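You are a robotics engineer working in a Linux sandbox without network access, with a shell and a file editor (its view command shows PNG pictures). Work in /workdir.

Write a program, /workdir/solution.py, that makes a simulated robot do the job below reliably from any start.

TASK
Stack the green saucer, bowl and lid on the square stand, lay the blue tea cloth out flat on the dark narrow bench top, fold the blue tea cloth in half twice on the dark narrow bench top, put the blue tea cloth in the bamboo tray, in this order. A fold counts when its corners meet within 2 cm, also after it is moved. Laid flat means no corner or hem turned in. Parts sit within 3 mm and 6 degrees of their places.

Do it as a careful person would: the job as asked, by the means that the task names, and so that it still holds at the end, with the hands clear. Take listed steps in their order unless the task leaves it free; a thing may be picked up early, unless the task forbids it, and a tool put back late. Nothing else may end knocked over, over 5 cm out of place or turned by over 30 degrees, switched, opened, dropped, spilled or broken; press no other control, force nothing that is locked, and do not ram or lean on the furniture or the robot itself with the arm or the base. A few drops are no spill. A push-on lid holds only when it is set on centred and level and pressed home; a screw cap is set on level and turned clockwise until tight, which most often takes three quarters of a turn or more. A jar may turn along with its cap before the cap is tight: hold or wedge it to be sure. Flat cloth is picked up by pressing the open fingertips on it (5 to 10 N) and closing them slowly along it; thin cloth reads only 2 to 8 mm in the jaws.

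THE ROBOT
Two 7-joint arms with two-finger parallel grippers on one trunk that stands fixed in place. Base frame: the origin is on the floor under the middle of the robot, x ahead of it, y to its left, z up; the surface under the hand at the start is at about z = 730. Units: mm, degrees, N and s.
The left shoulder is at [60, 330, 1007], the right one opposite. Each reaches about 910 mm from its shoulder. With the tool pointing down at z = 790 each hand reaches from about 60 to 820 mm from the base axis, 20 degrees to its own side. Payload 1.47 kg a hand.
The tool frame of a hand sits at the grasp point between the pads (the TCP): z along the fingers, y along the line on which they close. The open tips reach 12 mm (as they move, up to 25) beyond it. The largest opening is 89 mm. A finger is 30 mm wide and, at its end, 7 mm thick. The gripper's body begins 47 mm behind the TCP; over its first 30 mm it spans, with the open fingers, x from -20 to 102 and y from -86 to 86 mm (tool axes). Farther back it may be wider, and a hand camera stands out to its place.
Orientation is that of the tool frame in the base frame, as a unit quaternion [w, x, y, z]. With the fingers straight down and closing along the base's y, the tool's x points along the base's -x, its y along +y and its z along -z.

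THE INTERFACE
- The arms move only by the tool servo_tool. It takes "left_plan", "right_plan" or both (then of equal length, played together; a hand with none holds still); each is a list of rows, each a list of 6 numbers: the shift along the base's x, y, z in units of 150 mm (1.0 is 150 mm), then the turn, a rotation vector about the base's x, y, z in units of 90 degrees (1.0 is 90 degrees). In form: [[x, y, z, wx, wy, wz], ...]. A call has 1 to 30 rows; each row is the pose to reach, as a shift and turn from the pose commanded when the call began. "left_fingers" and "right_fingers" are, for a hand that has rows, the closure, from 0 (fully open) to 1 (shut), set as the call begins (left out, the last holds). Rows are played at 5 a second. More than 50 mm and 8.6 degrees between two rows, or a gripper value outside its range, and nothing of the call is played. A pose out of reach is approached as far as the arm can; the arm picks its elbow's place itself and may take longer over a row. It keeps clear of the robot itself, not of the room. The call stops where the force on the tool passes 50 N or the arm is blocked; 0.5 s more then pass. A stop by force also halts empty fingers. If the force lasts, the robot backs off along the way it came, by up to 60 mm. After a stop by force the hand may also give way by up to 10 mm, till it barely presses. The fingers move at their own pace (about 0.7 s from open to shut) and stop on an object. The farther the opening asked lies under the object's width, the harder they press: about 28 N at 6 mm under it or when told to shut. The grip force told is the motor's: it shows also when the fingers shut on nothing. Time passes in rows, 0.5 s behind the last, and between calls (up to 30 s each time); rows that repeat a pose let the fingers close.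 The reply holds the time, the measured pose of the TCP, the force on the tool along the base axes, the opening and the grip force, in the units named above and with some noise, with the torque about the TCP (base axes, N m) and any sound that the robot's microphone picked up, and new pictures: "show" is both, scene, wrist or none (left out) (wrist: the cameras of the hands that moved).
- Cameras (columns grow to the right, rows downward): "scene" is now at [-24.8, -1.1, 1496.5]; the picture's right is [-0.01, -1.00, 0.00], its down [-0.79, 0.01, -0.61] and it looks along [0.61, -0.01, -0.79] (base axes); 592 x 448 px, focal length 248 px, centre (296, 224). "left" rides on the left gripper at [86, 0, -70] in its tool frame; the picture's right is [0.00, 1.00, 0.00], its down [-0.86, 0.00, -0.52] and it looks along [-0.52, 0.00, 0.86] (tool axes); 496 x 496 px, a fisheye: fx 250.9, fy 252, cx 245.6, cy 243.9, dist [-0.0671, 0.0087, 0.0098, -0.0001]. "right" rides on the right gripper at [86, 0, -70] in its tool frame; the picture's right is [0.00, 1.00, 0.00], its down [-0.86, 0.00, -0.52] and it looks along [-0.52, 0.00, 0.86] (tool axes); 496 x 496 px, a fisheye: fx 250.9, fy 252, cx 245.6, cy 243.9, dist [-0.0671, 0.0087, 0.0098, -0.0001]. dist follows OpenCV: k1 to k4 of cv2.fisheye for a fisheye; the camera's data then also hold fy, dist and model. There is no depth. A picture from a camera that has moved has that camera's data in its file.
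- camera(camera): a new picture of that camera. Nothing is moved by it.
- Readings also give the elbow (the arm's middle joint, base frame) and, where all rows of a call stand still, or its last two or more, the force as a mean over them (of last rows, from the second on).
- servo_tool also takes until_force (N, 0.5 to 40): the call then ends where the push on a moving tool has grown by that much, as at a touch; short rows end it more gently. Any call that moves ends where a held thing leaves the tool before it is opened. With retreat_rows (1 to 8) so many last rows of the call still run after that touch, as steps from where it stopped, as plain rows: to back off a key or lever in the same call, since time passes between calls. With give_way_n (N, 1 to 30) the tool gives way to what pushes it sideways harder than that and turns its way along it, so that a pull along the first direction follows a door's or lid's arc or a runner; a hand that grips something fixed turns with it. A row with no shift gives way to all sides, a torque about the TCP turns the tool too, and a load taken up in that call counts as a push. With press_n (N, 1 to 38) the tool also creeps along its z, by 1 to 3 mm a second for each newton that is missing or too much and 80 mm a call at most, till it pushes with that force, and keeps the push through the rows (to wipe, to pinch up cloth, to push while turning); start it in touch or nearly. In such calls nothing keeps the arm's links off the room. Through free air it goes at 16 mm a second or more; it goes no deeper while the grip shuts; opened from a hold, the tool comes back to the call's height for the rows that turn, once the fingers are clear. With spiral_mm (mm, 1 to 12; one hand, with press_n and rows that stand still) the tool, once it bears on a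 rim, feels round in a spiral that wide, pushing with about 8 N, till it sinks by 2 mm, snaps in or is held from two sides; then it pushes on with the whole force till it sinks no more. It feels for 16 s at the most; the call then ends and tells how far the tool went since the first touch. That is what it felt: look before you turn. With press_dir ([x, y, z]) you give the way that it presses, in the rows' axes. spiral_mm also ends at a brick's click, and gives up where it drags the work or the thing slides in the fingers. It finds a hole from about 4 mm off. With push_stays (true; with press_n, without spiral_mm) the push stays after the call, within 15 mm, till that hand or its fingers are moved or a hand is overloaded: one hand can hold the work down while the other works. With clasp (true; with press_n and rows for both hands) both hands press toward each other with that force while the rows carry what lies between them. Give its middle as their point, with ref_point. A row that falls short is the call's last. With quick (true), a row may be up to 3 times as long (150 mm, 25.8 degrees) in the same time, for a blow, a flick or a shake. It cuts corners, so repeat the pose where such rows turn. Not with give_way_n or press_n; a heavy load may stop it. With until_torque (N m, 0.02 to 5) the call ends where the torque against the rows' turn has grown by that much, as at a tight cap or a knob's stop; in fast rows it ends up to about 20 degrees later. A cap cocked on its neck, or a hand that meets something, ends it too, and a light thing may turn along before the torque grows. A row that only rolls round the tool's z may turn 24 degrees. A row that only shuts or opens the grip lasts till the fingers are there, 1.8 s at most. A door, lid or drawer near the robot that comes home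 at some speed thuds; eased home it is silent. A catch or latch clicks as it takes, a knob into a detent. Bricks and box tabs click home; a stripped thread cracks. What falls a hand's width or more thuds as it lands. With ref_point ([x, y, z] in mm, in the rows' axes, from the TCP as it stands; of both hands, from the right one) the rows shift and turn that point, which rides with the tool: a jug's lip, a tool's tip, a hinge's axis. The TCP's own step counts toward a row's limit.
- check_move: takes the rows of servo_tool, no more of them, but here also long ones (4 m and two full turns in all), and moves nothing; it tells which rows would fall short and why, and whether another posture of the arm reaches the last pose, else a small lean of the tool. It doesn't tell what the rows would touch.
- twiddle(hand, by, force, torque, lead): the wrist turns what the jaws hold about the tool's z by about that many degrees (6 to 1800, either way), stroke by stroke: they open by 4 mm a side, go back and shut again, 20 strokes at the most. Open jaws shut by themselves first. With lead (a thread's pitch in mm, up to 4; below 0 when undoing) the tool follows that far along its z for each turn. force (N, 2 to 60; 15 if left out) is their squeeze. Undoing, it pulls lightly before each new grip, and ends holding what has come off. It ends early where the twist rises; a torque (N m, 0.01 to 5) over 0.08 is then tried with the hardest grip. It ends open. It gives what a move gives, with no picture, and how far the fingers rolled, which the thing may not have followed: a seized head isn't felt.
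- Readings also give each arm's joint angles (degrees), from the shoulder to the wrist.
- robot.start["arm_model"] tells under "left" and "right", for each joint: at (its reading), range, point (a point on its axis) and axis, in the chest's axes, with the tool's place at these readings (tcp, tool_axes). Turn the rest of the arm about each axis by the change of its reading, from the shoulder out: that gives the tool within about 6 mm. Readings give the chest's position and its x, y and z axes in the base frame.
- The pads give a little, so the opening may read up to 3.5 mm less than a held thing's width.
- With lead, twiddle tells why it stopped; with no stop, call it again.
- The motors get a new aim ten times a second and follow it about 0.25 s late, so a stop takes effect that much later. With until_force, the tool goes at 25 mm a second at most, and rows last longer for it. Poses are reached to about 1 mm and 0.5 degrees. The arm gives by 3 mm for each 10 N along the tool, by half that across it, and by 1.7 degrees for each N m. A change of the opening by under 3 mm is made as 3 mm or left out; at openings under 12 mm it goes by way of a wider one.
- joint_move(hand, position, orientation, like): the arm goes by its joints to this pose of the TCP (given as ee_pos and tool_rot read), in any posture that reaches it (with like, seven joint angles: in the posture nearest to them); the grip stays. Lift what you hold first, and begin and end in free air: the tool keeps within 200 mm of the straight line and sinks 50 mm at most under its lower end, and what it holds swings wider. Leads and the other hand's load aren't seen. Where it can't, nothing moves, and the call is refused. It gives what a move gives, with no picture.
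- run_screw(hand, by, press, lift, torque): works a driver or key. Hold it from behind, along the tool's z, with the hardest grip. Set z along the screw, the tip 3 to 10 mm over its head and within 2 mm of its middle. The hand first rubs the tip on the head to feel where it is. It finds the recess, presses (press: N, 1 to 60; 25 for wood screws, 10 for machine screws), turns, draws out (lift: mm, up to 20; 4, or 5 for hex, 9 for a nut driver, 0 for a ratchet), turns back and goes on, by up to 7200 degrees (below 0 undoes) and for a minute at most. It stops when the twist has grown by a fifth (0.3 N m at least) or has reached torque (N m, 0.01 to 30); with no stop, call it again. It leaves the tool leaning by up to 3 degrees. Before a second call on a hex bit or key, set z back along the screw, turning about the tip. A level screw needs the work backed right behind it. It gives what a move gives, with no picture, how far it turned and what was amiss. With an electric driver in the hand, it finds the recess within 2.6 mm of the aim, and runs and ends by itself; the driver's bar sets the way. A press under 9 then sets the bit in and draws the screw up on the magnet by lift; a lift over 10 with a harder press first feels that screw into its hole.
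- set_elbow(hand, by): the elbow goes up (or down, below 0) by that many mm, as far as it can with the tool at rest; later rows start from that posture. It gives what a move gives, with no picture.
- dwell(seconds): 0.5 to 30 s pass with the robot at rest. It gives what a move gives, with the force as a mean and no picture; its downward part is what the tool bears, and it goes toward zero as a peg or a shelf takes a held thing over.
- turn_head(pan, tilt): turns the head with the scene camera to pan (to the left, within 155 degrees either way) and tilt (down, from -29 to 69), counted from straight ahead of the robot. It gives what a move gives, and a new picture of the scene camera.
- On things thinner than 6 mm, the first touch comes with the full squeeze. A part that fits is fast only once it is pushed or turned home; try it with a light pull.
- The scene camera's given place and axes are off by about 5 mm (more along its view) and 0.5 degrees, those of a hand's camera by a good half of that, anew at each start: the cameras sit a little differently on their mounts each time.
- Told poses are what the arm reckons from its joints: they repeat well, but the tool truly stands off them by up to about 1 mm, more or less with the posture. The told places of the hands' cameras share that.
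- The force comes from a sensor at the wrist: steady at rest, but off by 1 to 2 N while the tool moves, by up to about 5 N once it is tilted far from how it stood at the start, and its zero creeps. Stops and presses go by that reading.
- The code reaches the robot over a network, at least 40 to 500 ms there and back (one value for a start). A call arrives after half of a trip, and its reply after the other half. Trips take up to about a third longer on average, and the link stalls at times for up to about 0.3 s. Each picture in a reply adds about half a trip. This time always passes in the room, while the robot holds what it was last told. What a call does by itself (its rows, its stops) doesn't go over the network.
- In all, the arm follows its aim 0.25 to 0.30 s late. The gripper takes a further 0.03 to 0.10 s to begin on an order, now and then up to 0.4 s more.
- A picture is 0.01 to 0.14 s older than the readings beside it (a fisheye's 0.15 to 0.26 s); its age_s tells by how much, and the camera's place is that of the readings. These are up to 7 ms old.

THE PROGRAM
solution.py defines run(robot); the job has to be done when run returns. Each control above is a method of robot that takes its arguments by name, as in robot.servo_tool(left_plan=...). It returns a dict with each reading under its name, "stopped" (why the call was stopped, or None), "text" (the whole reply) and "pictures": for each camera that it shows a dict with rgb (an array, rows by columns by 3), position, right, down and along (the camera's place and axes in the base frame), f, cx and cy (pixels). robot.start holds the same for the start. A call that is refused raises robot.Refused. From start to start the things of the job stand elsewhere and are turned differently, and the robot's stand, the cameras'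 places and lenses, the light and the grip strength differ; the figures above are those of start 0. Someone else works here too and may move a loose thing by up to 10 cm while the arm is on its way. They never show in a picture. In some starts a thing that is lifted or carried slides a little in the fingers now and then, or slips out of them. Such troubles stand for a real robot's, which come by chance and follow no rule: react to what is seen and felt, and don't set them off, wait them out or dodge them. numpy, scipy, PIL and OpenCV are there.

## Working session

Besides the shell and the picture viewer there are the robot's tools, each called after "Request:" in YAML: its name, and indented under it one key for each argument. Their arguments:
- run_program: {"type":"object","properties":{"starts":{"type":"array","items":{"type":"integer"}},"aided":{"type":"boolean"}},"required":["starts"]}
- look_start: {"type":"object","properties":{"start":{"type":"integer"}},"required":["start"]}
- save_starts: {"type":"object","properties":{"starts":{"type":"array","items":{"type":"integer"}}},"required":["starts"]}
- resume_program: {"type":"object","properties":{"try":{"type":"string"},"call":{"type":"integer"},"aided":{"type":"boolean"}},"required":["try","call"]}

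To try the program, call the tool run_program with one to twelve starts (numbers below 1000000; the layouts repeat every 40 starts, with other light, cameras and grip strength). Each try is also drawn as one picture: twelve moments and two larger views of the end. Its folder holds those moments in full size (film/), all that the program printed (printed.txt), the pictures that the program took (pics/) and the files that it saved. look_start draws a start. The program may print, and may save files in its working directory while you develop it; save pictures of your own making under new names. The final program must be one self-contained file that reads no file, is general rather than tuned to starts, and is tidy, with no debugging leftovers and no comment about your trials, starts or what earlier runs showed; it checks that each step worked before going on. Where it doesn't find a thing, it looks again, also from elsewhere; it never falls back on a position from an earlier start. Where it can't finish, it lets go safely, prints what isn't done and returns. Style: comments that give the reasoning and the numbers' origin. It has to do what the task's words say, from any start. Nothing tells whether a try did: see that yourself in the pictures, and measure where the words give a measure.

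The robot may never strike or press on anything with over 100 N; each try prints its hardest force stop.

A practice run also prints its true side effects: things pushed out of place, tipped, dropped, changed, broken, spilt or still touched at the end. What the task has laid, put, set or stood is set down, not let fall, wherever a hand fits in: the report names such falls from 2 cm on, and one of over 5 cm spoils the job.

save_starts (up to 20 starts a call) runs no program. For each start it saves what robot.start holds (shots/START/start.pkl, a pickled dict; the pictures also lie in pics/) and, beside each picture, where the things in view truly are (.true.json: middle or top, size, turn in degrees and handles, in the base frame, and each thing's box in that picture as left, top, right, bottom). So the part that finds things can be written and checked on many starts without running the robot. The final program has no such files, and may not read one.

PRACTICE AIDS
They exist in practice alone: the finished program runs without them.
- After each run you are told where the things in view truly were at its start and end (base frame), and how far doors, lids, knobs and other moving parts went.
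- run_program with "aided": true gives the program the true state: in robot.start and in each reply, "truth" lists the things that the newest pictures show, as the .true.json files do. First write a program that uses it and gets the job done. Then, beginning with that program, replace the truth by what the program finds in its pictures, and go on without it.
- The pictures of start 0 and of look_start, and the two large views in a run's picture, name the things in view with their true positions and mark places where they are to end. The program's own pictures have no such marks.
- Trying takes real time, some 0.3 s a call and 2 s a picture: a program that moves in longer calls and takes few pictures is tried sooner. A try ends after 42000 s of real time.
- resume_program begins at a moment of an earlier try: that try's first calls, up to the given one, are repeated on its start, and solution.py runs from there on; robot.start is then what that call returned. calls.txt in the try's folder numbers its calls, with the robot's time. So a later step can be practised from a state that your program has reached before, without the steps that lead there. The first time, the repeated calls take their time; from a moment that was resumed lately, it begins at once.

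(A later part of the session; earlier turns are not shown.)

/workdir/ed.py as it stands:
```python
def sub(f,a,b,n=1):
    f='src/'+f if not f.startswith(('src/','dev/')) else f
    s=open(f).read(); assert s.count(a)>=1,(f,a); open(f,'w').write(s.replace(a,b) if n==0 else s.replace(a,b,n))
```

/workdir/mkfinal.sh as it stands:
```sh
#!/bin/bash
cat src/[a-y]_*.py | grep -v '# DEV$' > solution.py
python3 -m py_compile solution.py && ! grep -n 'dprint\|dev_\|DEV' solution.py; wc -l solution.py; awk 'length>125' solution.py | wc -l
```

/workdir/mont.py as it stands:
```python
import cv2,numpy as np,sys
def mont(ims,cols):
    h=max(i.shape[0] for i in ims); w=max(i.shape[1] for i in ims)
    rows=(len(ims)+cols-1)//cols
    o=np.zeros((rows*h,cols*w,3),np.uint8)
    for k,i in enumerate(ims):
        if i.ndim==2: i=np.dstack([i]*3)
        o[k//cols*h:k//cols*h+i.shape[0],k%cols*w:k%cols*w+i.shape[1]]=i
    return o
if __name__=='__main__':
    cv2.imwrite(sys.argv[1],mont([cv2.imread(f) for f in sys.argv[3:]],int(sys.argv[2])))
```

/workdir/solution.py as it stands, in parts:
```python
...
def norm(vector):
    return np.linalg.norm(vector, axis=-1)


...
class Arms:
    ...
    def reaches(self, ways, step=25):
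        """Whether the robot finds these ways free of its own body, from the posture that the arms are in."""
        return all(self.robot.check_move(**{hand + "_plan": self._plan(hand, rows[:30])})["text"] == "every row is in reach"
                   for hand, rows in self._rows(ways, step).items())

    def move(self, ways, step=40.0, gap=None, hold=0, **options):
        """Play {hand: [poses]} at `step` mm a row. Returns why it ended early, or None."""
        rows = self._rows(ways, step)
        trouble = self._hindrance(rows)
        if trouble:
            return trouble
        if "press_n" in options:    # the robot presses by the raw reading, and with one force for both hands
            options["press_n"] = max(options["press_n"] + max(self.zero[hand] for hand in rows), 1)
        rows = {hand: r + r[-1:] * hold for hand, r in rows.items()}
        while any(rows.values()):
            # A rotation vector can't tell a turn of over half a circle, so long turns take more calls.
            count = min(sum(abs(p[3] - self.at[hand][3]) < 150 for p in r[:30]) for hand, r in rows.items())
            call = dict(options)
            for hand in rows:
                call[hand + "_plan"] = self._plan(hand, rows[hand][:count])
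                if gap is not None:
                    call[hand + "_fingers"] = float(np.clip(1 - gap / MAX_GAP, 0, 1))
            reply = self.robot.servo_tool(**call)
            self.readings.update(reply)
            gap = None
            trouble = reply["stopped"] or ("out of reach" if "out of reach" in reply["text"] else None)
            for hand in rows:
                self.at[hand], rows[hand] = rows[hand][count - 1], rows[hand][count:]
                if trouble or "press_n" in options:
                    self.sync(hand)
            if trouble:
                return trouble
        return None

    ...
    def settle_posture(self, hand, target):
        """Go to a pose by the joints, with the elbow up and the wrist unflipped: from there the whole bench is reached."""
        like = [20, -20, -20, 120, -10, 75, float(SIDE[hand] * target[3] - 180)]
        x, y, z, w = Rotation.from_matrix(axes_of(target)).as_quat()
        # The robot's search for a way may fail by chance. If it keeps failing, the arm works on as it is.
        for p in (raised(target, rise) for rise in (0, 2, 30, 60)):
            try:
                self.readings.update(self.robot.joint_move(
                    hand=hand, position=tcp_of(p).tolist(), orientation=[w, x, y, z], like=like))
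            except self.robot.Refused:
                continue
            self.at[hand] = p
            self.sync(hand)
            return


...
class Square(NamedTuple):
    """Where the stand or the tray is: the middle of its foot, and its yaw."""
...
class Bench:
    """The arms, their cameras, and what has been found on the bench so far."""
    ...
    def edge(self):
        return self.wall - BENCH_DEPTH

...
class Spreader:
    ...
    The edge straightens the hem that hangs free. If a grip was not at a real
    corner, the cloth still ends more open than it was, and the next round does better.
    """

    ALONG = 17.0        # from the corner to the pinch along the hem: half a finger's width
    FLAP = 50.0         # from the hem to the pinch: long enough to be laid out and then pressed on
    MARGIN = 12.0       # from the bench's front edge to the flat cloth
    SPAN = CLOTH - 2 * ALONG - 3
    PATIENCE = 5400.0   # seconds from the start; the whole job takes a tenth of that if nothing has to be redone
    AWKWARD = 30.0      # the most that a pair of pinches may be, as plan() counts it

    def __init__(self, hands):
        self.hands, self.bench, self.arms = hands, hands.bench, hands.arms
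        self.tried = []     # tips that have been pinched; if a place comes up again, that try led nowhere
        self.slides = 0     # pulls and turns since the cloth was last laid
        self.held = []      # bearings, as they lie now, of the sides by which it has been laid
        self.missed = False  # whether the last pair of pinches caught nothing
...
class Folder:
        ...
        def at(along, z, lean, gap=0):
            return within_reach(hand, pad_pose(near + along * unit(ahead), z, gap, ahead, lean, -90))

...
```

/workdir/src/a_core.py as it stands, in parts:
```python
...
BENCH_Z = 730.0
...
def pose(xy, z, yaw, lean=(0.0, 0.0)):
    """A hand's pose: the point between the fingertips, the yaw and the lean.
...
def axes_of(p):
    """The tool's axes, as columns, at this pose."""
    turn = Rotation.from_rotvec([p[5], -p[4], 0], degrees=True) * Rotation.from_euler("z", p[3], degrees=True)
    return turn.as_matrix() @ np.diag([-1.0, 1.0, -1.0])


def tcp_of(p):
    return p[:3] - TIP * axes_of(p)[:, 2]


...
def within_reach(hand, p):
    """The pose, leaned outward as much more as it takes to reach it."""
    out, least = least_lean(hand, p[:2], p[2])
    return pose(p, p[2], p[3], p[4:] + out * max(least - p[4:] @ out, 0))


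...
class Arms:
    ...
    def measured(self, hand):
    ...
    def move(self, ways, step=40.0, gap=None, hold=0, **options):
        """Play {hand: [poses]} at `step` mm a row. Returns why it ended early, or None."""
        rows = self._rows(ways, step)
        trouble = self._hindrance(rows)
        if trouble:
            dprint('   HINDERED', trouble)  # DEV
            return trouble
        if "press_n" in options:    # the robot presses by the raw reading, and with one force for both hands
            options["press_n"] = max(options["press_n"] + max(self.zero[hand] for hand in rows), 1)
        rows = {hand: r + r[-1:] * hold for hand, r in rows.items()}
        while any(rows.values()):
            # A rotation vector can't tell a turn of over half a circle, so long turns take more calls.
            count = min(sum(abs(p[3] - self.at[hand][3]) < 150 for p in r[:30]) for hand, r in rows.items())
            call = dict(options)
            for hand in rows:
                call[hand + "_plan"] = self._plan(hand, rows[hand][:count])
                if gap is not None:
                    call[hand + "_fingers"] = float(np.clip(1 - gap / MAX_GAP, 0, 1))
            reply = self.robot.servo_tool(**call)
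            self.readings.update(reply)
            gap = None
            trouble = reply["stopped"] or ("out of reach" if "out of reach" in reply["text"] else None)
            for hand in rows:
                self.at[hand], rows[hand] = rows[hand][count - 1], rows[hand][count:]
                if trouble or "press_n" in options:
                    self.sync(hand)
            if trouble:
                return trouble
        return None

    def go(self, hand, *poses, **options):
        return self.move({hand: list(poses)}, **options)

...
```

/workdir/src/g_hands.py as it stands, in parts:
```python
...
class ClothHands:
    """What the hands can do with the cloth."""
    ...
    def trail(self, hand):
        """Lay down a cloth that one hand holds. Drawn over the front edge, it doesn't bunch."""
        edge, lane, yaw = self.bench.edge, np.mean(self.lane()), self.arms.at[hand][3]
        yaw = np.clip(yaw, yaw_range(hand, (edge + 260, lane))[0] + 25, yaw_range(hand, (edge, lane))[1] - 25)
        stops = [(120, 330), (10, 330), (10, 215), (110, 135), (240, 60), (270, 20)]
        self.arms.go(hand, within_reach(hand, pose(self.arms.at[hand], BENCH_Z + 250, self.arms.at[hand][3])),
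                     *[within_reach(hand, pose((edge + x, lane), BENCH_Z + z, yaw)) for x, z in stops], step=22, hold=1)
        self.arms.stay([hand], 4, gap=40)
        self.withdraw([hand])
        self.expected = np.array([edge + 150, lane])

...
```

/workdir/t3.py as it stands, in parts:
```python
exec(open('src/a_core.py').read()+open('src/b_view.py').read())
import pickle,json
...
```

Request:
run_program:
  starts: [10002,10017,10022,10024,10029,10030,10033,10035,10036,10038,10006,10027]

```text
start 10002: the program ran to its end; ended at 638 s after 274 calls; force stops 0; side effects: none; picture: runs/104_start10002/film.png
truly, at the start (base frame, mm): square brewing stand middle [672.0, 284.0, 737.0], turned 116.0 degrees; green saucer middle [727.0, 459.0, 739.0], turned -75.0 degrees; brewing bowl middle [538.0, 424.0, 753.0], turned -180.0 degrees; brewing bowl lid middle [502.0, 169.0, 743.0], turned -29.0 degrees; blue tea cloth middle [722.0, 45.0, 746.0], its own corners [[710.0, 3.0, 731.0], [691.0, 120.0, 732.0], [833.0, 89.0, 731.0], [754.0, -59.0, 731.0]], 29% lying open; dark narrow bench top top [624.0, -215.0, 730.0], turned -90.0 degrees; cloth tray top [600.0, -205.0, 735.0], turned -90.0 degrees; bamboo tray middle [600.0, -205.0, 739.0], turned -90.0 degrees; upper lantern storey middle [510.0, -405.0, 750.0], turned -90.0 degrees
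truly, at the end (base frame, mm): square brewing stand middle [672.0, 284.0, 737.0], turned 116.0 degrees; green saucer middle [672.0, 284.0, 748.0], turned -75.0 degrees; brewing bowl middle [673.0, 283.0, 767.0], turned -180.0 degrees; brewing bowl lid middle [673.0, 284.0, 797.0], turned -32.0 degrees; blue tea cloth middle [602.0, -210.0, 738.0], its own corners [[667.0, -143.0, 738.0], [664.0, -145.0, 737.0], [663.0, -146.0, 736.0], [660.0, -137.0, 739.0]], 27% lying open; dark narrow bench top top [624.0, -215.0, 730.0], turned -90.0 degrees; cloth tray top [600.0, -205.0, 735.0], turned -90.0 degrees; upper lantern storey middle [510.0, -405.0, 750.0], turned -90.0 degrees; lantern floor middle [510.0, -505.0, 745.0], turned -90.0 degrees; lotus bud middle [527.0, 763.0, 796.0], turned -90.0 degrees; small pink petal middle [388.0, 747.0, 769.0], turned 0.0 degrees; large lantern roof middle [635.0, -450.0, 753.0], turned -90.0 degrees; frog finial middle [500.0, -620.0, 746.0], turned -90.0 degrees; small pink petal middle [458.0, 781.0, 769.0], turned 0.0 degrees; bamboo tray middle [600.0, -205.0, 739.0], turned -90.0 degrees; small pink petal middle [388.0, 815.0, 769.0], turned 0.0 degrees
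The job is done.

start 10017: the program ran to its end; ended at 1832 s after 819 calls; force stops 0; side effects: none; picture: runs/104_start10017/film.png
truly, at the start (base frame, mm): square brewing stand middle [572.0, 254.0, 737.0], turned 31.0 degrees; green saucer middle [604.0, 427.0, 739.0], turned 78.0 degrees; brewing bowl middle [405.0, 380.0, 753.0], turned 19.0 degrees; brewing bowl lid middle [383.0, 149.0, 743.0], turned -162.0 degrees; blue tea cloth middle [542.0, 0.0, 746.0], its own corners [[549.0, -44.0, 731.0], [512.0, 57.0, 731.0], [573.0, 97.0, 731.0], [598.0, -124.0, 731.0]], 32% lying open; dark narrow bench top top [524.0, -265.0, 730.0], turned -90.0 degrees; cloth tray top [500.0, -255.0, 735.0], turned -90.0 degrees; bamboo tray middle [500.0, -255.0, 739.0], turned -90.0 degrees; upper lantern storey middle [410.0, -455.0, 750.0], turned -90.0 degrees
truly, at the end (base frame, mm): square brewing stand middle [572.0, 254.0, 737.0], turned 31.0 degrees; green saucer middle [573.0, 254.0, 748.0], turned 78.0 degrees; brewing bowl middle [572.0, 254.0, 767.0], turned 19.0 degrees; brewing bowl lid middle [573.0, 254.0, 797.0], turned -162.0 degrees; blue tea cloth middle [502.0, -259.0, 738.0], its own corners [[563.0, -189.0, 743.0], [561.0, -190.0, 742.0], [571.0, -197.0, 736.0], [568.0, -197.0, 736.0]], 27% lying open; dark narrow bench top top [524.0, -265.0, 730.0], turned -90.0 degrees; cloth tray top [500.0, -255.0, 735.0], turned -90.0 degrees; upper lantern storey middle [410.0, -455.0, 750.0], turned -90.0 degrees; lotus bud middle [427.0, 713.0, 796.0], turned -90.0 degrees; lantern floor middle [410.0, -555.0, 745.0], turned -90.0 degrees; bamboo tray middle [500.0, -255.0, 739.0], turned -90.0 degrees; large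 lantern roof middle [535.0, -500.0, 753.0], turned -90.0 degrees; small pink petal middle [288.0, 697.0, 769.0], turned 0.0 degrees; small pink petal middle [358.0, 731.0, 769.0], turned 0.0 degrees; finished pagoda lantern middle [678.0, -530.0, 869.0], turned -90.0 degrees; small pink petal middle [288.0, 765.0, 769.0], turned 0.0 degrees
The folds are not neat; laying the cloth flat again.
The folds are not neat; laying the cloth flat again.
The job is done.

start 10022: the program ran to its end; ended at 608 s after 282 calls; force stops 0; side effects: none; picture: runs/104_start10022/film.png
truly, at the start (base frame, mm): square brewing stand middle [596.0, 267.0, 737.0], turned 0.0 degrees; green saucer middle [550.0, 438.0, 739.0], turned 115.0 degrees; brewing bowl middle [390.0, 368.0, 753.0], turned -15.0 degrees; brewing bowl lid middle [392.0, 137.0, 743.0], turned -140.0 degrees; blue tea cloth middle [548.0, 68.0, 747.0], its own corners [[555.0, 22.0, 731.0], [527.0, 125.0, 730.0], [627.0, 146.0, 731.0], [572.0, -47.0, 731.0]], 30% lying open; dark narrow bench top top [524.0, -215.0, 730.0], turned -90.0 degrees; cloth tray top [500.0, -205.0, 735.0], turned -90.0 degrees; bamboo tray middle [500.0, -205.0, 739.0], turned -90.0 degrees
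truly, at the end (base frame, mm): square brewing stand middle [596.0, 267.0, 737.0], turned 0.0 degrees; green saucer middle [595.0, 267.0, 748.0], turned 115.0 degrees; brewing bowl middle [596.0, 267.0, 767.0], turned -15.0 degrees; brewing bowl lid middle [596.0, 267.0, 797.0], turned -140.0 degrees; blue tea cloth middle [503.0, -208.0, 738.0], its own corners [[571.0, -142.0, 736.0], [563.0, -143.0, 736.0], [564.0, -138.0, 739.0], [567.0, -142.0, 738.0]], 26% lying open; dark narrow bench top top [524.0, -215.0, 730.0], turned -90.0 degrees; cloth tray top [500.0, -205.0, 735.0], turned -90.0 degrees; upper lantern storey middle [410.0, -405.0, 750.0], turned -90.0 degrees; lantern floor middle [410.0, -505.0, 745.0], turned -90.0 degrees; large lantern roof middle [535.0, -450.0, 753.0], turned -90.0 degrees; lotus bud middle [427.0, 762.0, 796.0], turned -90.0 degrees; bamboo tray middle [500.0, -205.0, 739.0], turned -90.0 degrees; finished pagoda lantern middle [677.0, -480.0, 869.0], turned -90.0 degrees; frog finial middle [400.0, -620.0, 746.0], turned -90.0 degrees; small pink petal middle [288.0, 747.0, 769.0], turned 0.0 degrees; small pink petal middle [358.0, 781.0, 769.0], turned 0.0 degrees
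The job is done.

start 10024: the program ran to its end; ended at 890 s after 390 calls; force stops 0; side effects: tea cloth on the floor; picture: runs/104_start10024/film.png
truly, at the start (base frame, mm): square brewing stand middle [552.0, 317.0, 737.0], turned -94.0 degrees; green saucer middle [524.0, 444.0, 739.0], turned -89.0 degrees; brewing bowl middle [399.0, 212.0, 753.0], turned 102.0 degrees; brewing bowl lid middle [378.0, 525.0, 743.0], turned -104.0 degrees; blue tea cloth middle [584.0, 110.0, 746.0], its own corners [[559.0, 56.0, 734.0], [560.0, 182.0, 731.0], [652.0, 202.0, 733.0], [604.0, -18.0, 731.0]], 32% lying open; dark narrow bench top top [524.0, -165.0, 730.0], turned -90.0 degrees; cloth tray top [500.0, -155.0, 735.0], turned -90.0 degrees; bamboo tray middle [500.0, -155.0, 739.0], turned -90.0 degrees; upper lantern storey middle [410.0, -355.0, 750.0], turned -90.0 degrees; large lantern roof middle [535.0, -400.0, 753.0], turned -90.0 degrees; lotus bud middle [427.0, 812.0, 796.0], turned -90.0 degrees; finished pagoda lantern middle [677.0, -430.0, 869.0], turned -90.0 degrees
truly, at the end (base frame, mm): square brewing stand middle [552.0, 317.0, 737.0], turned -94.0 degrees; green saucer middle [552.0, 317.0, 748.0], turned -89.0 degrees; brewing bowl middle [553.0, 318.0, 767.0], turned 102.0 degrees; brewing bowl lid middle [553.0, 317.0, 797.0], turned -104.0 degrees; dark narrow bench top top [524.0, -165.0, 730.0], turned -90.0 degrees; cloth tray top [500.0, -155.0, 735.0], turned -90.0 degrees; upper lantern storey middle [410.0, -355.0, 750.0], turned -90.0 degrees; lantern floor middle [410.0, -455.0, 745.0], turned -90.0 degrees; large lantern roof middle [535.0, -400.0, 753.0], turned -90.0 degrees; frog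 finial middle [400.0, -570.0, 746.0], turned -90.0 degrees; finished pagoda lantern middle [677.0, -430.0, 869.0], turned -90.0 degrees; lantern plinth middle [539.0, -580.0, 748.0], turned -90.0 degrees; lotus bud middle [427.0, 812.0, 796.0], turned -90.0 degrees; bamboo tray middle [500.0, -155.0, 739.0], turned -90.0 degrees; small pink petal middle [288.0, 797.0, 769.0], turned 0.0 degrees; red candle middle [410.0, -690.0, 742.0], turned -90.0 degrees
Spreading the cloth: out of reach; looking again.
Spreading the cloth: out of reach; looking again.
Spreading the cloth: out of reach; looking again.
Stopping: the cloth was not found.
Not done: lay the cloth flat; fold the cloth twice; put the cloth in the tray.

start 10029: the program ran to its end; ended at 883 s after 411 calls; force stops 0; side effects: none; picture: runs/104_start10029/film.png
truly, at the start (base frame, mm): square brewing stand middle [636.0, 235.0, 737.0], turned -68.0 degrees; green saucer middle [691.0, 388.0, 739.0], turned -175.0 degrees; brewing bowl middle [482.0, 407.0, 753.0], turned -16.0 degrees; brewing bowl lid middle [473.0, 205.0, 743.0], turned -70.0 degrees; blue tea cloth middle [631.0, 32.0, 748.0], its own corners [[645.0, -12.0, 731.0], [595.0, 79.0, 732.0], [686.0, 121.0, 731.0], [658.0, -94.0, 731.0]], 32% lying open; dark narrow bench top top [624.0, -265.0, 730.0], turned -90.0 degrees; cloth tray top [600.0, -255.0, 735.0], turned -90.0 degrees; bamboo tray middle [600.0, -255.0, 739.0], turned -90.0 degrees
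truly, at the end (base frame, mm): square brewing stand middle [636.0, 235.0, 737.0], turned -68.0 degrees; green saucer middle [636.0, 235.0, 748.0], turned -175.0 degrees; brewing bowl middle [636.0, 235.0, 767.0], turned -16.0 degrees; brewing bowl lid middle [636.0, 235.0, 797.0], turned -74.0 degrees; blue tea cloth middle [601.0, -259.0, 738.0], its own corners [[667.0, -195.0, 736.0], [658.0, -188.0, 738.0], [666.0, -191.0, 739.0], [668.0, -194.0, 737.0]], 27% lying open; dark narrow bench top top [624.0, -265.0, 730.0], turned -90.0 degrees; cloth tray top [600.0, -255.0, 735.0], turned -90.0 degrees; upper lantern storey middle [510.0, -455.0, 750.0], turned -90.0 degrees; small pink petal middle [388.0, 697.0, 769.0], turned 0.0 degrees; lantern floor middle [510.0, -555.0, 745.0], turned -90.0 degrees; small pink petal middle [458.0, 731.0, 769.0], turned 0.0 degrees; small pink petal middle [388.0, 765.0, 769.0], turned 0.0 degrees; bamboo tray middle [600.0, -255.0, 739.0], turned -90.0 degrees; large lantern roof middle [635.0, -500.0, 753.0], turned -90.0 degrees; petal rack middle [453.0, 765.0, 740.0], turned -90.0 degrees; small pink petal middle [458.0, 799.0, 769.0], turned 0.0 degrees
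The job is done.

start 10030: the program ran to its end; ended at 1558 s after 629 calls; force stops 0; side effects: none; picture: runs/104_start10030/film.png
truly, at the start (base frame, mm): square brewing stand middle [675.0, 307.0, 737.0], turned -91.0 degrees; green saucer middle [582.0, 443.0, 739.0], turned -45.0 degrees; brewing bowl middle [434.0, 436.0, 753.0], turned -58.0 degrees; brewing bowl lid middle [551.0, 239.0, 743.0], turned -24.0 degrees; blue tea cloth middle [694.0, 114.0, 746.0], its own corners [[684.0, 53.0, 731.0], [655.0, 166.0, 731.0], [728.0, 217.0, 731.0], [751.0, -11.0, 731.0]], 34% lying open; dark narrow bench top top [624.0, -215.0, 730.0], turned -90.0 degrees; cloth tray top [600.0, -205.0, 735.0], turned -90.0 degrees; bamboo tray middle [600.0, -205.0, 739.0], turned -90.0 degrees; upper lantern storey middle [510.0, -405.0, 750.0], turned -90.0 degrees
truly, at the end (base frame, mm): square brewing stand middle [675.0, 307.0, 737.0], turned -91.0 degrees; green saucer middle [676.0, 307.0, 748.0], turned -45.0 degrees; brewing bowl middle [676.0, 308.0, 767.0], turned -59.0 degrees; brewing bowl lid middle [676.0, 307.0, 797.0], turned -24.0 degrees; blue tea cloth middle [602.0, -207.0, 738.0], its own corners [[661.0, -137.0, 753.0], [665.0, -145.0, 747.0], [671.0, -144.0, 736.0], [665.0, -143.0, 736.0]], 26% lying open; dark narrow bench top top [624.0, -215.0, 730.0], turned -90.0 degrees; cloth tray top [600.0, -205.0, 735.0], turned -90.0 degrees; upper lantern storey middle [510.0, -405.0, 750.0], turned -90.0 degrees; lantern floor middle [510.0, -505.0, 745.0], turned -90.0 degrees; lotus bud middle [527.0, 762.0, 796.0], turned -90.0 degrees; small pink petal middle [388.0, 747.0, 769.0], turned 0.0 degrees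; large lantern roof middle [635.0, -450.0, 753.0], turned -90.0 degrees; frog finial middle [500.0, -620.0, 746.0], turned -90.0 degrees; small pink petal middle [458.0, 781.0, 769.0], turned 0.0 degrees; bamboo tray middle [600.0, -205.0, 739.0], turned -90.0 degrees; small pink petal middle [388.0, 815.0, 769.0], turned 0.0 degrees
The folds are not neat; laying the cloth flat again.
The job is done.

start 10033: the program ran to its end; ended at 744 s after 300 calls; force stops 0; side effects: none; picture: runs/104_start10033/film.png
truly, at the start (base frame, mm): square brewing stand middle [584.0, 232.0, 737.0], turned 18.0 degrees; green saucer middle [686.0, 382.0, 739.0], turned -81.0 degrees; brewing bowl middle [472.0, 377.0, 753.0], turned 77.0 degrees; brewing bowl lid middle [446.0, 259.0, 743.0], turned 91.0 degrees; blue tea cloth middle [722.0, -5.0, 747.0], its own corners [[697.0, -66.0, 733.0], [695.0, 53.0, 731.0], [766.0, 95.0, 731.0], [755.0, -133.0, 731.0]], 33% lying open; dark narrow bench top top [624.0, -265.0, 730.0], turned -90.0 degrees; cloth tray top [600.0, -255.0, 735.0], turned -90.0 degrees; bamboo tray middle [600.0, -255.0, 739.0], turned -90.0 degrees
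truly, at the end (base frame, mm): square brewing stand middle [584.0, 232.0, 737.0], turned 18.0 degrees; green saucer middle [584.0, 232.0, 748.0], turned -81.0 degrees; brewing bowl middle [584.0, 232.0, 767.0], turned 77.0 degrees; brewing bowl lid middle [584.0, 233.0, 797.0], turned 94.0 degrees; blue tea cloth middle [601.0, -259.0, 737.0], its own corners [[664.0, -190.0, 739.0], [665.0, -196.0, 737.0], [670.0, -194.0, 736.0], [665.0, -193.0, 736.0]], 26% lying open; dark narrow bench top top [624.0, -265.0, 730.0], turned -90.0 degrees; cloth tray top [600.0, -255.0, 735.0], turned -90.0 degrees; upper lantern storey middle [510.0, -455.0, 750.0], turned -90.0 degrees; small pink petal middle [388.0, 697.0, 769.0], turned 0.0 degrees; lantern floor middle [510.0, -555.0, 745.0], turned -90.0 degrees; small pink petal middle [458.0, 731.0, 769.0], turned 0.0 degrees; small pink petal middle [388.0, 765.0, 769.0], turned 0.0 degrees; bamboo tray middle [600.0, -255.0, 739.0], turned -90.0 degrees; large lantern roof middle [635.0, -500.0, 753.0], turned -90.0 degrees; petal rack middle [453.0, 765.0, 740.0], turned -90.0 degrees; small pink petal middle [458.0, 799.0, 769.0], turned 0.0 degrees
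The job is done.

start 10035: the program ran to its end; ended at 2139 s after 925 calls; force stops 1, the hardest at 50 N; side effects: none; picture: runs/104_start10035/film.png
truly, at the start (base frame, mm): square brewing stand middle [365.0, 161.0, 737.0], turned 158.0 degrees; green saucer middle [505.0, 396.0, 739.0], turned -130.0 degrees; brewing bowl middle [338.0, 474.0, 753.0], turned 42.0 degrees; brewing bowl lid middle [362.0, 310.0, 743.0], turned 84.0 degrees; blue tea cloth middle [571.0, 39.0, 747.0], its own corners [[573.0, -5.0, 731.0], [548.0, 92.0, 731.0], [624.0, 138.0, 731.0], [610.0, -94.0, 731.0]], 35% lying open; dark narrow bench top top [474.0, -215.0, 730.0], turned -90.0 degrees; cloth tray top [450.0, -205.0, 735.0], turned -90.0 degrees; bamboo tray middle [450.0, -205.0, 739.0], turned -90.0 degrees
truly, at the end (base frame, mm): square brewing stand middle [363.0, 162.0, 737.0], turned 158.0 degrees; green saucer middle [362.0, 162.0, 748.0], turned -130.0 degrees; brewing bowl middle [363.0, 163.0, 767.0], turned 41.0 degrees; brewing bowl lid middle [362.0, 162.0, 797.0], turned 83.0 degrees; blue tea cloth middle [450.0, -211.0, 738.0], its own corners [[511.0, -142.0, 742.0], [510.0, -146.0, 737.0], [517.0, -149.0, 736.0], [513.0, -148.0, 736.0]], 27% lying open; dark narrow bench top top [474.0, -215.0, 730.0], turned -90.0 degrees; cloth tray top [450.0, -205.0, 735.0], turned -90.0 degrees; upper lantern storey middle [360.0, -405.0, 750.0], turned -90.0 degrees; large lantern roof middle [485.0, -450.0, 753.0], turned -90.0 degrees; lantern floor middle [360.0, -505.0, 745.0], turned -90.0 degrees; finished pagoda lantern middle [628.0, -480.0, 869.0], turned -90.0 degrees; lotus bud middle [377.0, 763.0, 796.0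], turned -90.0 degrees; bamboo tray middle [450.0, -205.0, 739.0], turned -90.0 degrees; frog finial middle [350.0, -620.0, 746.0], turned -90.0 degrees; lantern plinth middle [490.0, -630.0, 748.0], turned -90.0 degrees; small pink petal middle [308.0, 781.0, 769.0], turned 0.0 degrees
The folds are not neat; laying the cloth flat again.
Spreading the cloth: stopped in row 13 (left hand): the arm was blocked (arm near the robot's body); the commanded pose is now the measured one; looking again.
Spreading the cloth: the cloth was moved; looking again.
Spreading the cloth: the cloth was moved; looking again.
Spreading the cloth: the cloth was moved; looking again.
Spreading the cloth: the cloth was moved; looking again.
The folds are not neat; laying the cloth flat again.
Spreading the cloth: the fingers caught nothing; looking again.
The job is done.

start 10036: the program ran to its end; ended at 536 s after 275 calls; force stops 0; side effects: none; picture: runs/104_start10036/film.png
truly, at the start (base frame, mm): square brewing stand middle [524.0, 213.0, 737.0], turned 82.0 degrees; green saucer middle [538.0, 396.0, 739.0], turned 121.0 degrees; brewing bowl middle [365.0, 418.0, 753.0], turned -25.0 degrees; brewing bowl lid middle [390.0, 263.0, 743.0], turned 139.0 degrees; blue tea cloth middle [584.0, 10.0, 749.0], its own corners [[571.0, -44.0, 731.0], [532.0, 72.0, 732.0], [657.0, 112.0, 731.0], [608.0, -117.0, 731.0]], 34% lying open; dark narrow bench top top [524.0, -265.0, 730.0], turned -90.0 degrees; cloth tray top [500.0, -255.0, 735.0], turned -90.0 degrees; bamboo tray middle [500.0, -255.0, 739.0], turned -90.0 degrees; lotus bud middle [427.0, 713.0, 796.0], turned -90.0 degrees
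truly, at the end (base frame, mm): square brewing stand middle [524.0, 213.0, 737.0], turned 82.0 degrees; green saucer middle [524.0, 213.0, 748.0], turned 121.0 degrees; brewing bowl middle [524.0, 214.0, 767.0], turned -25.0 degrees; brewing bowl lid middle [524.0, 213.0, 797.0], turned 130.0 degrees; blue tea cloth middle [502.0, -256.0, 738.0], its own corners [[567.0, -191.0, 738.0], [568.0, -195.0, 737.0], [569.0, -192.0, 736.0], [562.0, -186.0, 739.0]], 26% lying open; dark narrow bench top top [524.0, -265.0, 730.0], turned -90.0 degrees; cloth tray top [500.0, -255.0, 735.0], turned -90.0 degrees; upper lantern storey middle [410.0, -455.0, 750.0], turned -90.0 degrees; lotus bud middle [427.0, 713.0, 796.0], turned -90.0 degrees; bamboo tray middle [500.0, -255.0, 739.0], turned -90.0 degrees; lantern floor middle [410.0, -555.0, 745.0], turned -90.0 degrees; large lantern roof middle [535.0, -500.0, 753.0], turned -90.0 degrees; small pink petal middle [288.0, 697.0, 769.0], turned 0.0 degrees; small pink petal middle [358.0, 731.0, 769.0], turned 0.0 degrees; finished pagoda lantern middle [678.0, -530.0, 869.0], turned -90.0 degrees; small pink petal middle [288.0, 765.0, 769.0], turned 0.0 degrees
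The job is done.

start 10038: the program ran to its end; ended at 1432 s after 601 calls; force stops 0; side effects: none; picture: runs/104_start10038/film.png
truly, at the start (base frame, mm): square brewing stand middle [727.0, 221.0, 737.0], turned 75.0 degrees; green saucer middle [783.0, 385.0, 739.0], turned -177.0 degrees; brewing bowl middle [588.0, 378.0, 753.0], turned -145.0 degrees; brewing bowl lid middle [503.0, 259.0, 743.0], turned -172.0 degrees; blue tea cloth middle [677.0, 3.0, 748.0], its own corners [[682.0, -52.0, 731.0], [629.0, 62.0, 731.0], [706.0, 109.0, 743.0], [745.0, -90.0, 731.0]], 29% lying open; dark narrow bench top top [624.0, -265.0, 730.0], turned -90.0 degrees; cloth tray top [600.0, -255.0, 735.0], turned -90.0 degrees; small pink petal middle [388.0, 697.0, 769.0], turned 0.0 degrees; lotus bud middle [527.0, 712.0, 796.0], turned -90.0 degrees; small pink petal middle [388.0, 765.0, 769.0], turned 0.0 degrees; small pink petal middle [458.0, 731.0, 769.0], turned 0.0 degrees; small pink petal middle [388.0, 833.0, 769.0], turned 0.0 degrees; small pink petal middle [458.0, 799.0, 769.0], turned 0.0 degrees; petal rack middle [453.0, 765.0, 740.0], turned -90.0 degrees; bamboo tray middle [600.0, -255.0, 739.0], turned -90.0 degrees; seed pod middle [528.0, 825.0, 771.0], turned 90.0 degrees
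truly, at the end (base frame, mm): square brewing stand middle [727.0, 221.0, 737.0], turned 75.0 degrees; green saucer middle [726.0, 221.0, 748.0], turned -173.0 degrees; brewing bowl middle [727.0, 221.0, 767.0], turned -144.0 degrees; brewing bowl lid middle [726.0, 221.0, 797.0], turned -172.0 degrees; blue tea cloth middle [604.0, -257.0, 738.0], its own corners [[673.0, -194.0, 737.0], [667.0, -193.0, 736.0], [665.0, -188.0, 739.0], [672.0, -193.0, 738.0]], 26% lying open; dark narrow bench top top [624.0, -265.0, 730.0], turned -90.0 degrees; cloth tray top [600.0, -255.0, 735.0], turned -90.0 degrees; upper lantern storey middle [510.0, -455.0, 750.0], turned -90.0 degrees; small pink petal middle [388.0, 697.0, 769.0], turned 0.0 degrees; lantern floor middle [510.0, -555.0, 745.0], turned -90.0 degrees; small pink petal middle [458.0, 731.0, 769.0], turned 0.0 degrees; small pink petal middle [388.0, 765.0, 769.0], turned 0.0 degrees; bamboo tray middle [600.0, -255.0, 739.0], turned -90.0 degrees; large lantern roof middle [635.0, -500.0, 753.0], turned -90.0 degrees; petal rack middle [453.0, 765.0, 740.0], turned -90.0 degrees; small pink petal middle [458.0, 799.0, 769.0], turned 0.0 degrees
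Spreading the cloth: the fingers caught nothing; looking again.
Spreading the cloth: the fingers caught nothing; looking again.
Spreading the cloth: the fingers caught nothing; looking again.
The job is done.

start 10006: the program ran to its end; ended at 4519 s after 1845 calls; force stops 0; side effects: none; picture: runs/104_start10006/film.png
truly, at the start (base frame, mm): square brewing stand middle [621.0, 270.0, 737.0], turned 74.0 degrees; green saucer middle [609.0, 428.0, 739.0], turned 171.0 degrees; brewing bowl middle [466.0, 370.0, 753.0], turned -72.0 degrees; brewing bowl lid middle [477.0, 158.0, 743.0], turned -143.0 degrees; blue tea cloth middle [649.0, 62.0, 751.0], its own corners [[614.0, 22.0, 731.0], [609.0, 139.0, 731.0], [636.0, 106.0, 773.0], [679.0, -36.0, 731.0]], 25% lying open; dark narrow bench top top [624.0, -265.0, 730.0], turned -90.0 degrees; cloth tray top [600.0, -255.0, 735.0], turned -90.0 degrees; bamboo tray middle [600.0, -255.0, 739.0], turned -90.0 degrees; upper lantern storey middle [510.0, -455.0, 750.0], turned -90.0 degrees
truly, at the end (base frame, mm): square brewing stand middle [621.0, 270.0, 737.0], turned 74.0 degrees; green saucer middle [621.0, 270.0, 748.0], turned 171.0 degrees; brewing bowl middle [621.0, 271.0, 767.0], turned -72.0 degrees; brewing bowl lid middle [620.0, 270.0, 797.0], turned -143.0 degrees; blue tea cloth middle [558.0, 19.0, 732.0], its own corners [[432.0, -118.0, 743.0], [432.0, 140.0, 741.0], [693.0, 155.0, 733.0], [699.0, -104.0, 742.0]], 96% lying open; dark narrow bench top top [624.0, -265.0, 730.0], turned -90.0 degrees; cloth tray top [600.0, -255.0, 735.0], turned -90.0 degrees; upper lantern storey middle [510.0, -455.0, 750.0], turned -90.0 degrees; lotus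 bud middle [527.0, 712.0, 796.0], turned -90.0 degrees; small pink petal middle [388.0, 697.0, 769.0], turned 0.0 degrees; lantern floor middle [510.0, -555.0, 745.0], turned -90.0 degrees; small pink petal middle [458.0, 731.0, 769.0], turned 0.0 degrees; small pink petal middle [388.0, 765.0, 769.0], turned 0.0 degrees; bamboo tray middle [600.0, -255.0, 739.0], turned -90.0 degrees; large lantern roof middle [635.0, -500.0, 753.0], turned -90.0 degrees; petal rack middle [453.0, 765.0, 740.0], turned -90.0 degrees
Spreading the cloth: stopped in row 3 (left hand): the held thing left the tool; the commanded pose is now the measured one; looking again.
The folds are not neat; laying the cloth flat again.
Spreading the cloth: the fingers caught nothing; looking again.
Spreading the cloth: the fingers caught nothing; looking again.
Spreading the cloth: the fingers caught nothing; looking again.
Spreading the cloth: the fingers caught nothing; looking again.
Spreading the cloth: the fingers caught nothing; looking again.
Spreading the cloth: the fingers caught nothing; looking again.
Stopping: the cloth could not be laid flat.
Not done: lay the cloth flat; fold the cloth twice; put the cloth in the tray.

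start 10027: the program ran to its end; ended at 727 s after 309 calls; force stops 0; side effects: none; picture: runs/104_start10027/film.png
truly, at the start (base frame, mm): square brewing stand middle [726.0, 199.0, 737.0], turned -67.0 degrees; green saucer middle [769.0, 401.0, 739.0], turned 50.0 degrees; brewing bowl middle [622.0, 358.0, 753.0], turned -130.0 degrees; brewing bowl lid middle [569.0, 234.0, 743.0], turned -73.0 degrees; blue tea cloth middle [777.0, 59.0, 745.0], its own corners [[768.0, 7.0, 731.0], [742.0, 120.0, 731.0], [881.0, 114.0, 731.0], [793.0, -67.0, 731.0]], 30% lying open; dark narrow bench top top [724.0, -265.0, 730.0], turned -90.0 degrees; cloth tray top [700.0, -255.0, 735.0], turned -90.0 degrees; bamboo tray middle [700.0, -255.0, 739.0], turned -90.0 degrees
truly, at the end (base frame, mm): square brewing stand middle [727.0, 199.0, 737.0], turned -66.0 degrees; green saucer middle [728.0, 200.0, 748.0], turned 46.0 degrees; brewing bowl middle [728.0, 200.0, 767.0], turned -129.0 degrees; brewing bowl lid middle [728.0, 200.0, 797.0], turned -78.0 degrees; blue tea cloth middle [701.0, -258.0, 738.0], its own corners [[766.0, -190.0, 738.0], [764.0, -193.0, 737.0], [762.0, -193.0, 736.0], [760.0, -186.0, 739.0]], 27% lying open; dark narrow bench top top [724.0, -265.0, 730.0], turned -90.0 degrees; cloth tray top [700.0, -255.0, 735.0], turned -90.0 degrees; small pink petal middle [488.0, 697.0, 769.0], turned 0.0 degrees; upper lantern storey middle [610.0, -455.0, 750.0], turned -90.0 degrees; lotus bud middle [627.0, 712.0, 796.0], turned -90.0 degrees; small pink petal middle [488.0, 765.0, 769.0], turned 0.0 degrees; small pink petal middle [558.0, 731.0, 769.0], turned 0.0 degrees; lantern floor middle [610.0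, -555.0, 745.0], turned -90.0 degrees; petal rack middle [553.0, 765.0, 740.0], turned -90.0 degrees; small pink petal middle [488.0, 833.0, 769.0], turned 0.0 degrees; bamboo tray middle [700.0, -255.0, 739.0], turned -90.0 degrees
The job is done.
```

```bash
cd /workdir && cmp solution.py cand_094.py && python3 - <<'E'
import numpy as np
from itertools import combinations
D={10002:([672,284],[[672,284],[673,283],[673,284]],[[667,-143,738],[664,-145,737],[663,-146,736],[660,-137,739]]),
10017:([572,254],[[573,254],[572,254],[573,254]],[[563,-189,743],[561,-190,742],[571,-197,736],[568,-197,736]]),
10022:([596,267],[[595,267],[596,267],[596,267]],[[571,-142,736],[563,-143,736],[564,-138,739],[567,-142,738]]),
10029:([636,235],[[636,235]]*3,[[667,-195,736],[658,-188,738],[666,-191,739],[668,-194,737]]),
10030:([675,307],[[676,307],[676,308],[676,307]],[[661,-137,753],[665,-145,747],[671,-144,736],[665,-143,736]]),
10033:([584,232],[[584,232],[584,232],[584,233]],[[664,-190,739],[665,-196,737],[670,-194,736],[665,-193,736]]),
10035:([363,162],[[362,162],[363,163],[362,162]],[[511,-142,742],[510,-146,737],[517,-149,736],[513,-148,736]]),
10036:([524,213],[[524,213],[524,214],[524,213]],[[567,-191,738],[568,-195,737],[569,-192,736],[562,-186,739]]),
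10038:([727,221],[[726,221],[727,221],[726,221]],[[673,-194,737],[667,-193,736],[665,-188,739],[672,-193,738]]),
10027:([727,199],[[728,200]]*3,[[766,-190,738],[764,-193,737],[762,-193,736],[760,-186,739]])}
sp=lambda c:max(np.linalg.norm(a-b) for a,b in combinations(c,2))
for s,(st,ps,cs) in D.items():
    cs=np.array(cs,float); print(s,'stack %.1f'%np.linalg.norm(np.array(ps)-st,axis=1).max(),'corners 3D %.1f plan %.1f'%(sp(cs),sp(cs[:,:2])))
E
timeout 60 python3 ur.py 104_start10024 747 90 9999; sed -n '100,390p' runs/104_start10024/calls.txt | sed 's/servo_tool/S/; s/camera/C/; s/joint_move/J/; s/check_move/K/' | awk '{printf "%s%s ",$1,$4}'
```

```text
10002 stack 1.4 corners 3D 9.9 plan 9.5
10017 stack 1.0 corners 3D 13.6 plan 12.2
10022 stack 1.0 corners 3D 8.6 plan 8.1
10029 stack 0.0 corners 3D 11.7 plan 11.7
10030 stack 1.4 corners 3D 20.9 plan 12.2
10033 stack 1.0 corners 3D 7.8 plan 7.2
10035 stack 1.0 corners 3D 11.0 plan 9.2
10036 stack 1.0 corners 3D 11.0 plan 10.8
10038 stack 1.0 corners 3D 10.2 plan 10.0
10027 stack 1.4 corners 3D 8.3 plan 8.1
98 l [603.  93.] d 178 174 w 212 102 dd 22 dent 28.9 yaw 45  
108 l [443.  97.] d 183 163 w 218 106 dd 36 dent 24.1 yaw 46  
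120 l [453.  95.] d 209 109 w 176 257 dd 8 dent 25.5 yaw 14  
152 r [463.  35.] d 242 139 w 69 79 dd 32 dent 11.0 yaw -3  
157 l [466.  71.] d 278 260 w 161 134 dd 131 dent 51.3 yaw 7  
189 l [576.  93.] d 136 119 w 283 266 dd 143 dent 23.1 yaw 33  
198 l [462.  93.] d 139 121 w 188 335 dd 22 dent 19.4 yaw -14  
225 l [576.  77.] d 91 97 w 285 284 dd 113 dent 21.0 yaw 43  
233 l [453.  90.] d 101 134 w 205 354 dd 48 dent 27.9 yaw -18  
263 l [496.  62.] d 207 187 w 208 254 dd 25 dent 20.3 yaw 23  
274 l [453.  66.] d 248 252 w 238 183 dd 1 dent 28.0 yaw 23  
285 l [465.  93.] d 264 262 w 284 216 dd 37 dent 37.3 yaw 1  
313 l [488. 106.] d 207 286 w 281 251 dd 91 dent 17.2 yaw -10  
339 r [415.  29.] d 181 69 w 75 125 dd 92 dent 14.2 yaw -5  
344 l [471.  67.] d 159 314 w 138 191 dd 126 dent 30.4 yaw 23  
371 l [565.  91.] d 113 462 w 27 457 dd 322 dent 174.7 yaw -60  
379 l [463.  89.] d 112 270 w 90 350 dd 224 dent 87.4 yaw -50  
100S 101S 102S 103S 104S 105S 106S 107S 108K 109K 110S 111S 112S 113S 114S 115J 116S 117S 118S 119S 120S 121S 122C 123S 124J 125S 126S 127C 128S 129S 130S 131S 132S 133S 134S 135S 136S 137S 138S 139K 140K 141S 142S 143S 144S 145S 146S 147S 148S 149J 150S 151J 152S 153S 154C 155S 156S 157S 158S 159S 160S 161S 162C 163S 164S 165S 166S 167S 168S 169S 170S 171S 172S 173S 174K 175K 176S 177S 178S 179S 180S 181S 182S 183S 184J 185S 186C 187S 188S 189S 190S 191S 192S 193S 194C 195S 196S 197S 198S 199S 200S 201S 202S 203S 204S 205S 206K 207K 208K 209S 210S 211S 212S 213S 214S 215S 216S 217S 218J 219S 220S 221C 222S 223S 224S 225S 226S 227S 228S 229J 230S 231C 232S 233S 234S 235S 236S 237S 238S 239J 240S 241C 242S 243S 244S 245S 246S 247S 248S 249S 250S 251S 252S 253K 254K 255K 256S 257S 258S 259S 260S 261S 262S 263S 264J 265S 266S 267C 268S 269S 270S 271S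 272S 273S 274S 275S 276S 277S 278K 279K 280S 281S 282S 283S 284S 285J 286S 287S 288S 289S 290S 291C 292S 293J 294S 295S 296C 297S 298S 299S 300S 301S 302S 303S 304S 305S 306S 307K 308K 309S 310S 311S 312S 313S 314S 315S 316S 317J 318S 319J 320S 321C 322S 323S 324S 325S 326S 327S 328S 329C 330S 331S 332S 333S 334S 335S 336S 337S 338S 339S 340S 341K 342K 343S 344S 345S 346S 347S 348J 349S 350S 351S 352S 353C 354S 355J 356S 357S 358C 359S 360C 361S 362C 363S 364C 365S 366C 367S 368C 369S 370J 371S 372C 373S 374C 375S 376C 377S 378C 379S 380C 381S 382S 383S 384J 385S 386C 387S 388C 389S 390J 
```

View /workdir/runs/104_start10024/film.png

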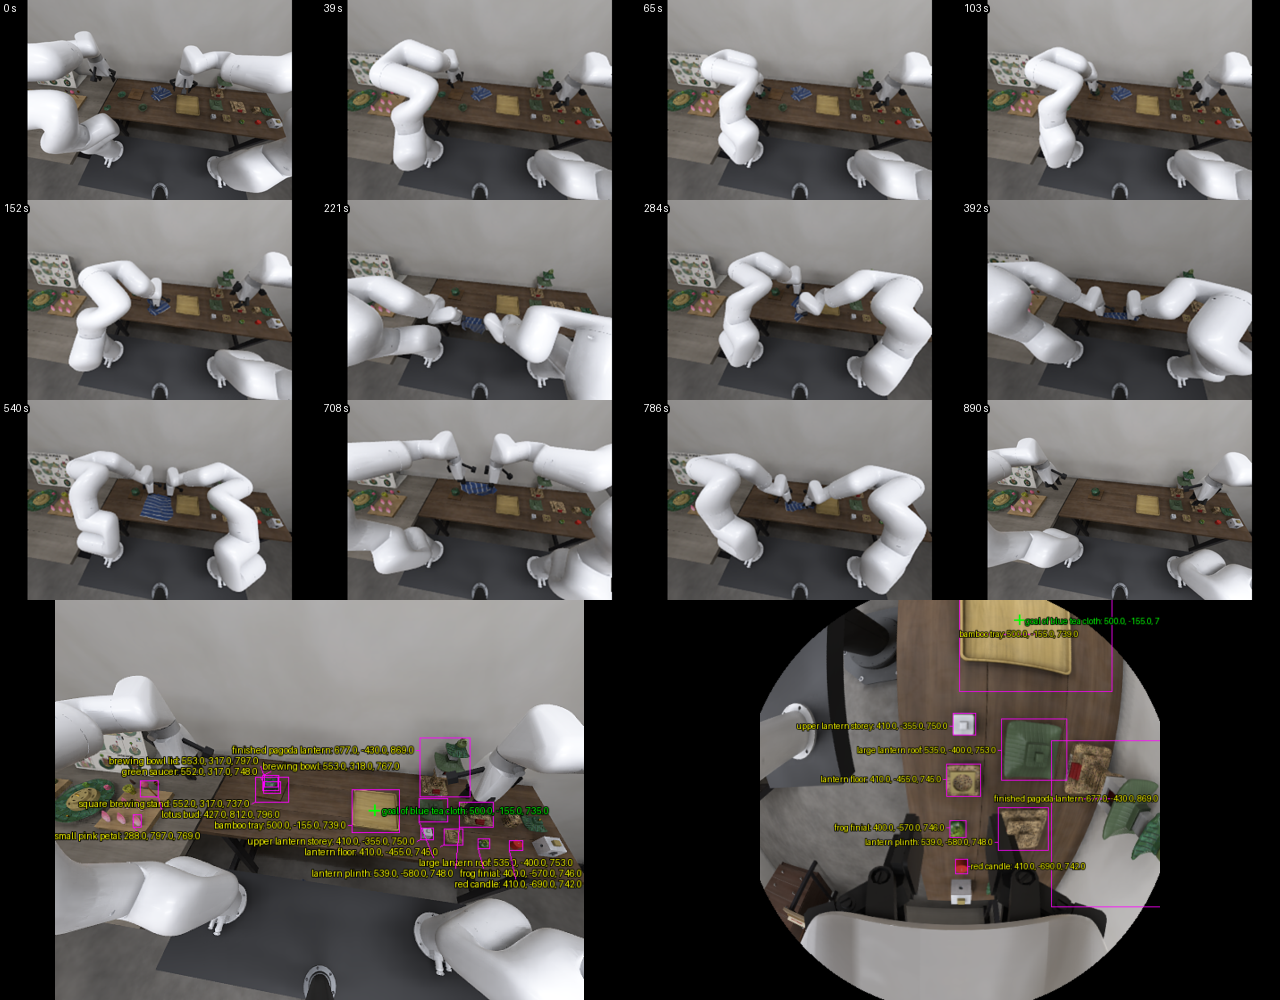

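```bash
cd /workdir && sed -n '285,289p;348,351p' runs/104_start10024/calls.txt | tr '\n' ';'; echo; python3 - <<'E'
from ed import sub
sub('a_core.py','''            trouble = reply["stopped"] or ("out of reach" if "out of reach" in reply["text"] else None)
''','''            # A row that falls short on the way is no reason to stop if the last is reached, to 4 mm and 4 degrees.
            short = "out of reach" in reply["text"] and any(
                np.abs(self.measured(hand) - rows[hand][count - 1]).max() > 4 for hand in rows)
            trouble = reply["stopped"] or ("out of reach" if short else None)
''')
sub('g_hands.py','''        self.arms.go(hand, within_reach(hand, pose(self.arms.at[hand], BENCH_Z + 250, self.arms.at[hand][3])),
                     *[within_reach(hand, pose((edge + x, lane), BENCH_Z + z, yaw)) for x, z in stops], step=22, hold=1)
''','''        way = [within_reach(hand, pose(self.arms.at[hand], BENCH_Z + 250, self.arms.at[hand][3])),
               *(within_reach(hand, pose((edge + x, lane), BENCH_Z + z, yaw)) for x, z in stops)]
        # The robot's body may cut the way short at the edge. Let go there, the cloth would fall to the floor.
        for rest in (way, way[-3:], way[-1:]):
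            if not self.arms.go(hand, *rest, step=22, hold=1):
                break
''')
E
./mkfinal.sh; cp solution.py cand_095.py; cat > stub.py <<'E'
import importlib,sys,numpy as np
from scipy.spatial.transform import Rotation as R
for name in ('cand_094','cand_095'):
  S=importlib.import_module(name)
  for mode in ('free','short on the way','short at the end'):
    class Bot:
        def __init__(s):
            s.n=0; s.P={}
            for h,p in (('left',S.pose((320,200),745,90)),('right',S.pose((400,-380),970,-90))): s.P[h]=[S.tcp_of(p),R.from_matrix(S.axes_of(p))]
            s.start=s.read('')
        def read(s,text):
            d=dict(stopped=None,text=text,clock=0)
            for h,(p,r) in s.P.items():
                x,y,z,w=r.as_quat(); d.update({h+'_ee_pos':list(p),h+'_tool_rot':[w,x,y,z],h+'_finger_gap':3,h+'_contact_force':[0,0,0],h+'_joint angles':[0]*6+[-90]})
            return d
        def servo_tool(s,left_plan,left_fingers=None):
            s.n+=1; assert len(left_plan)<=30
            if left_fingers is not None: print(name,mode,'-> opens at',s.P['left'][0].round(),'(edge x = 300)')
            row=np.array(left_plan[-1]); s.P['left']=[s.P['left'][0]+150*row[:3],R.from_rotvec(90*row[3:],degrees=True)*s.P['left'][1]]
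            if s.n==1 and mode=='short at the end': s.P['left'][0]+=[12,0,0]
            return s.read('out of reach' if s.n==1 and mode!='free' else '')
    b=S.Bench(Bot()); b.arms.wall=747; b.tray=S.Square(np.array([500,-155,730.]),0); b.stand=S.Square(np.array([552,317,730.]),0)
    S.ClothHands(b).trail('left')
E
python3 stub.py; sed -i 's/PATIENCE = 5400.0 /PATIENCE = 1150.0 /' solution.py; diff cand_095.py solution.py; python3 -c "
import numpy as np
print([11000+int(l) for l in np.random.default_rng().choice(40,10,replace=False)])"
```

```text
285 655.9 s joint_move;286 662.8 s servo_tool;287 667.1 s servo_tool;288 669.0 s servo_tool;289 670.9 s servo_tool;348 821.0 s joint_move;349 822.0 s servo_tool;350 824.3 s servo_tool;351 826.4 s servo_tool;
1979 solution.py
0
cand_094 free -> opens at [570.  98. 775.] (edge x = 300)
cand_094 short on the way -> opens at [310.  98. 970.] (edge x = 300)
cand_094 short at the end -> opens at [322.  98. 970.] (edge x = 300)
cand_095 free -> opens at [570.  98. 775.] (edge x = 300)
cand_095 short on the way -> opens at [570.  98. 775.] (edge x = 300)
cand_095 short at the end -> opens at [570.  98. 775.] (edge x = 300)
1356c1356
<     PATIENCE = 5400.0   # seconds from the start; the whole job takes a tenth of that if nothing has to be redone
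---
>     PATIENCE = 1150.0   # seconds from the start; the whole job takes a tenth of that if nothing has to be redone
[11000, 11010, 11015, 11004, 11001, 11011, 11006, 11028, 11020, 11023]
```

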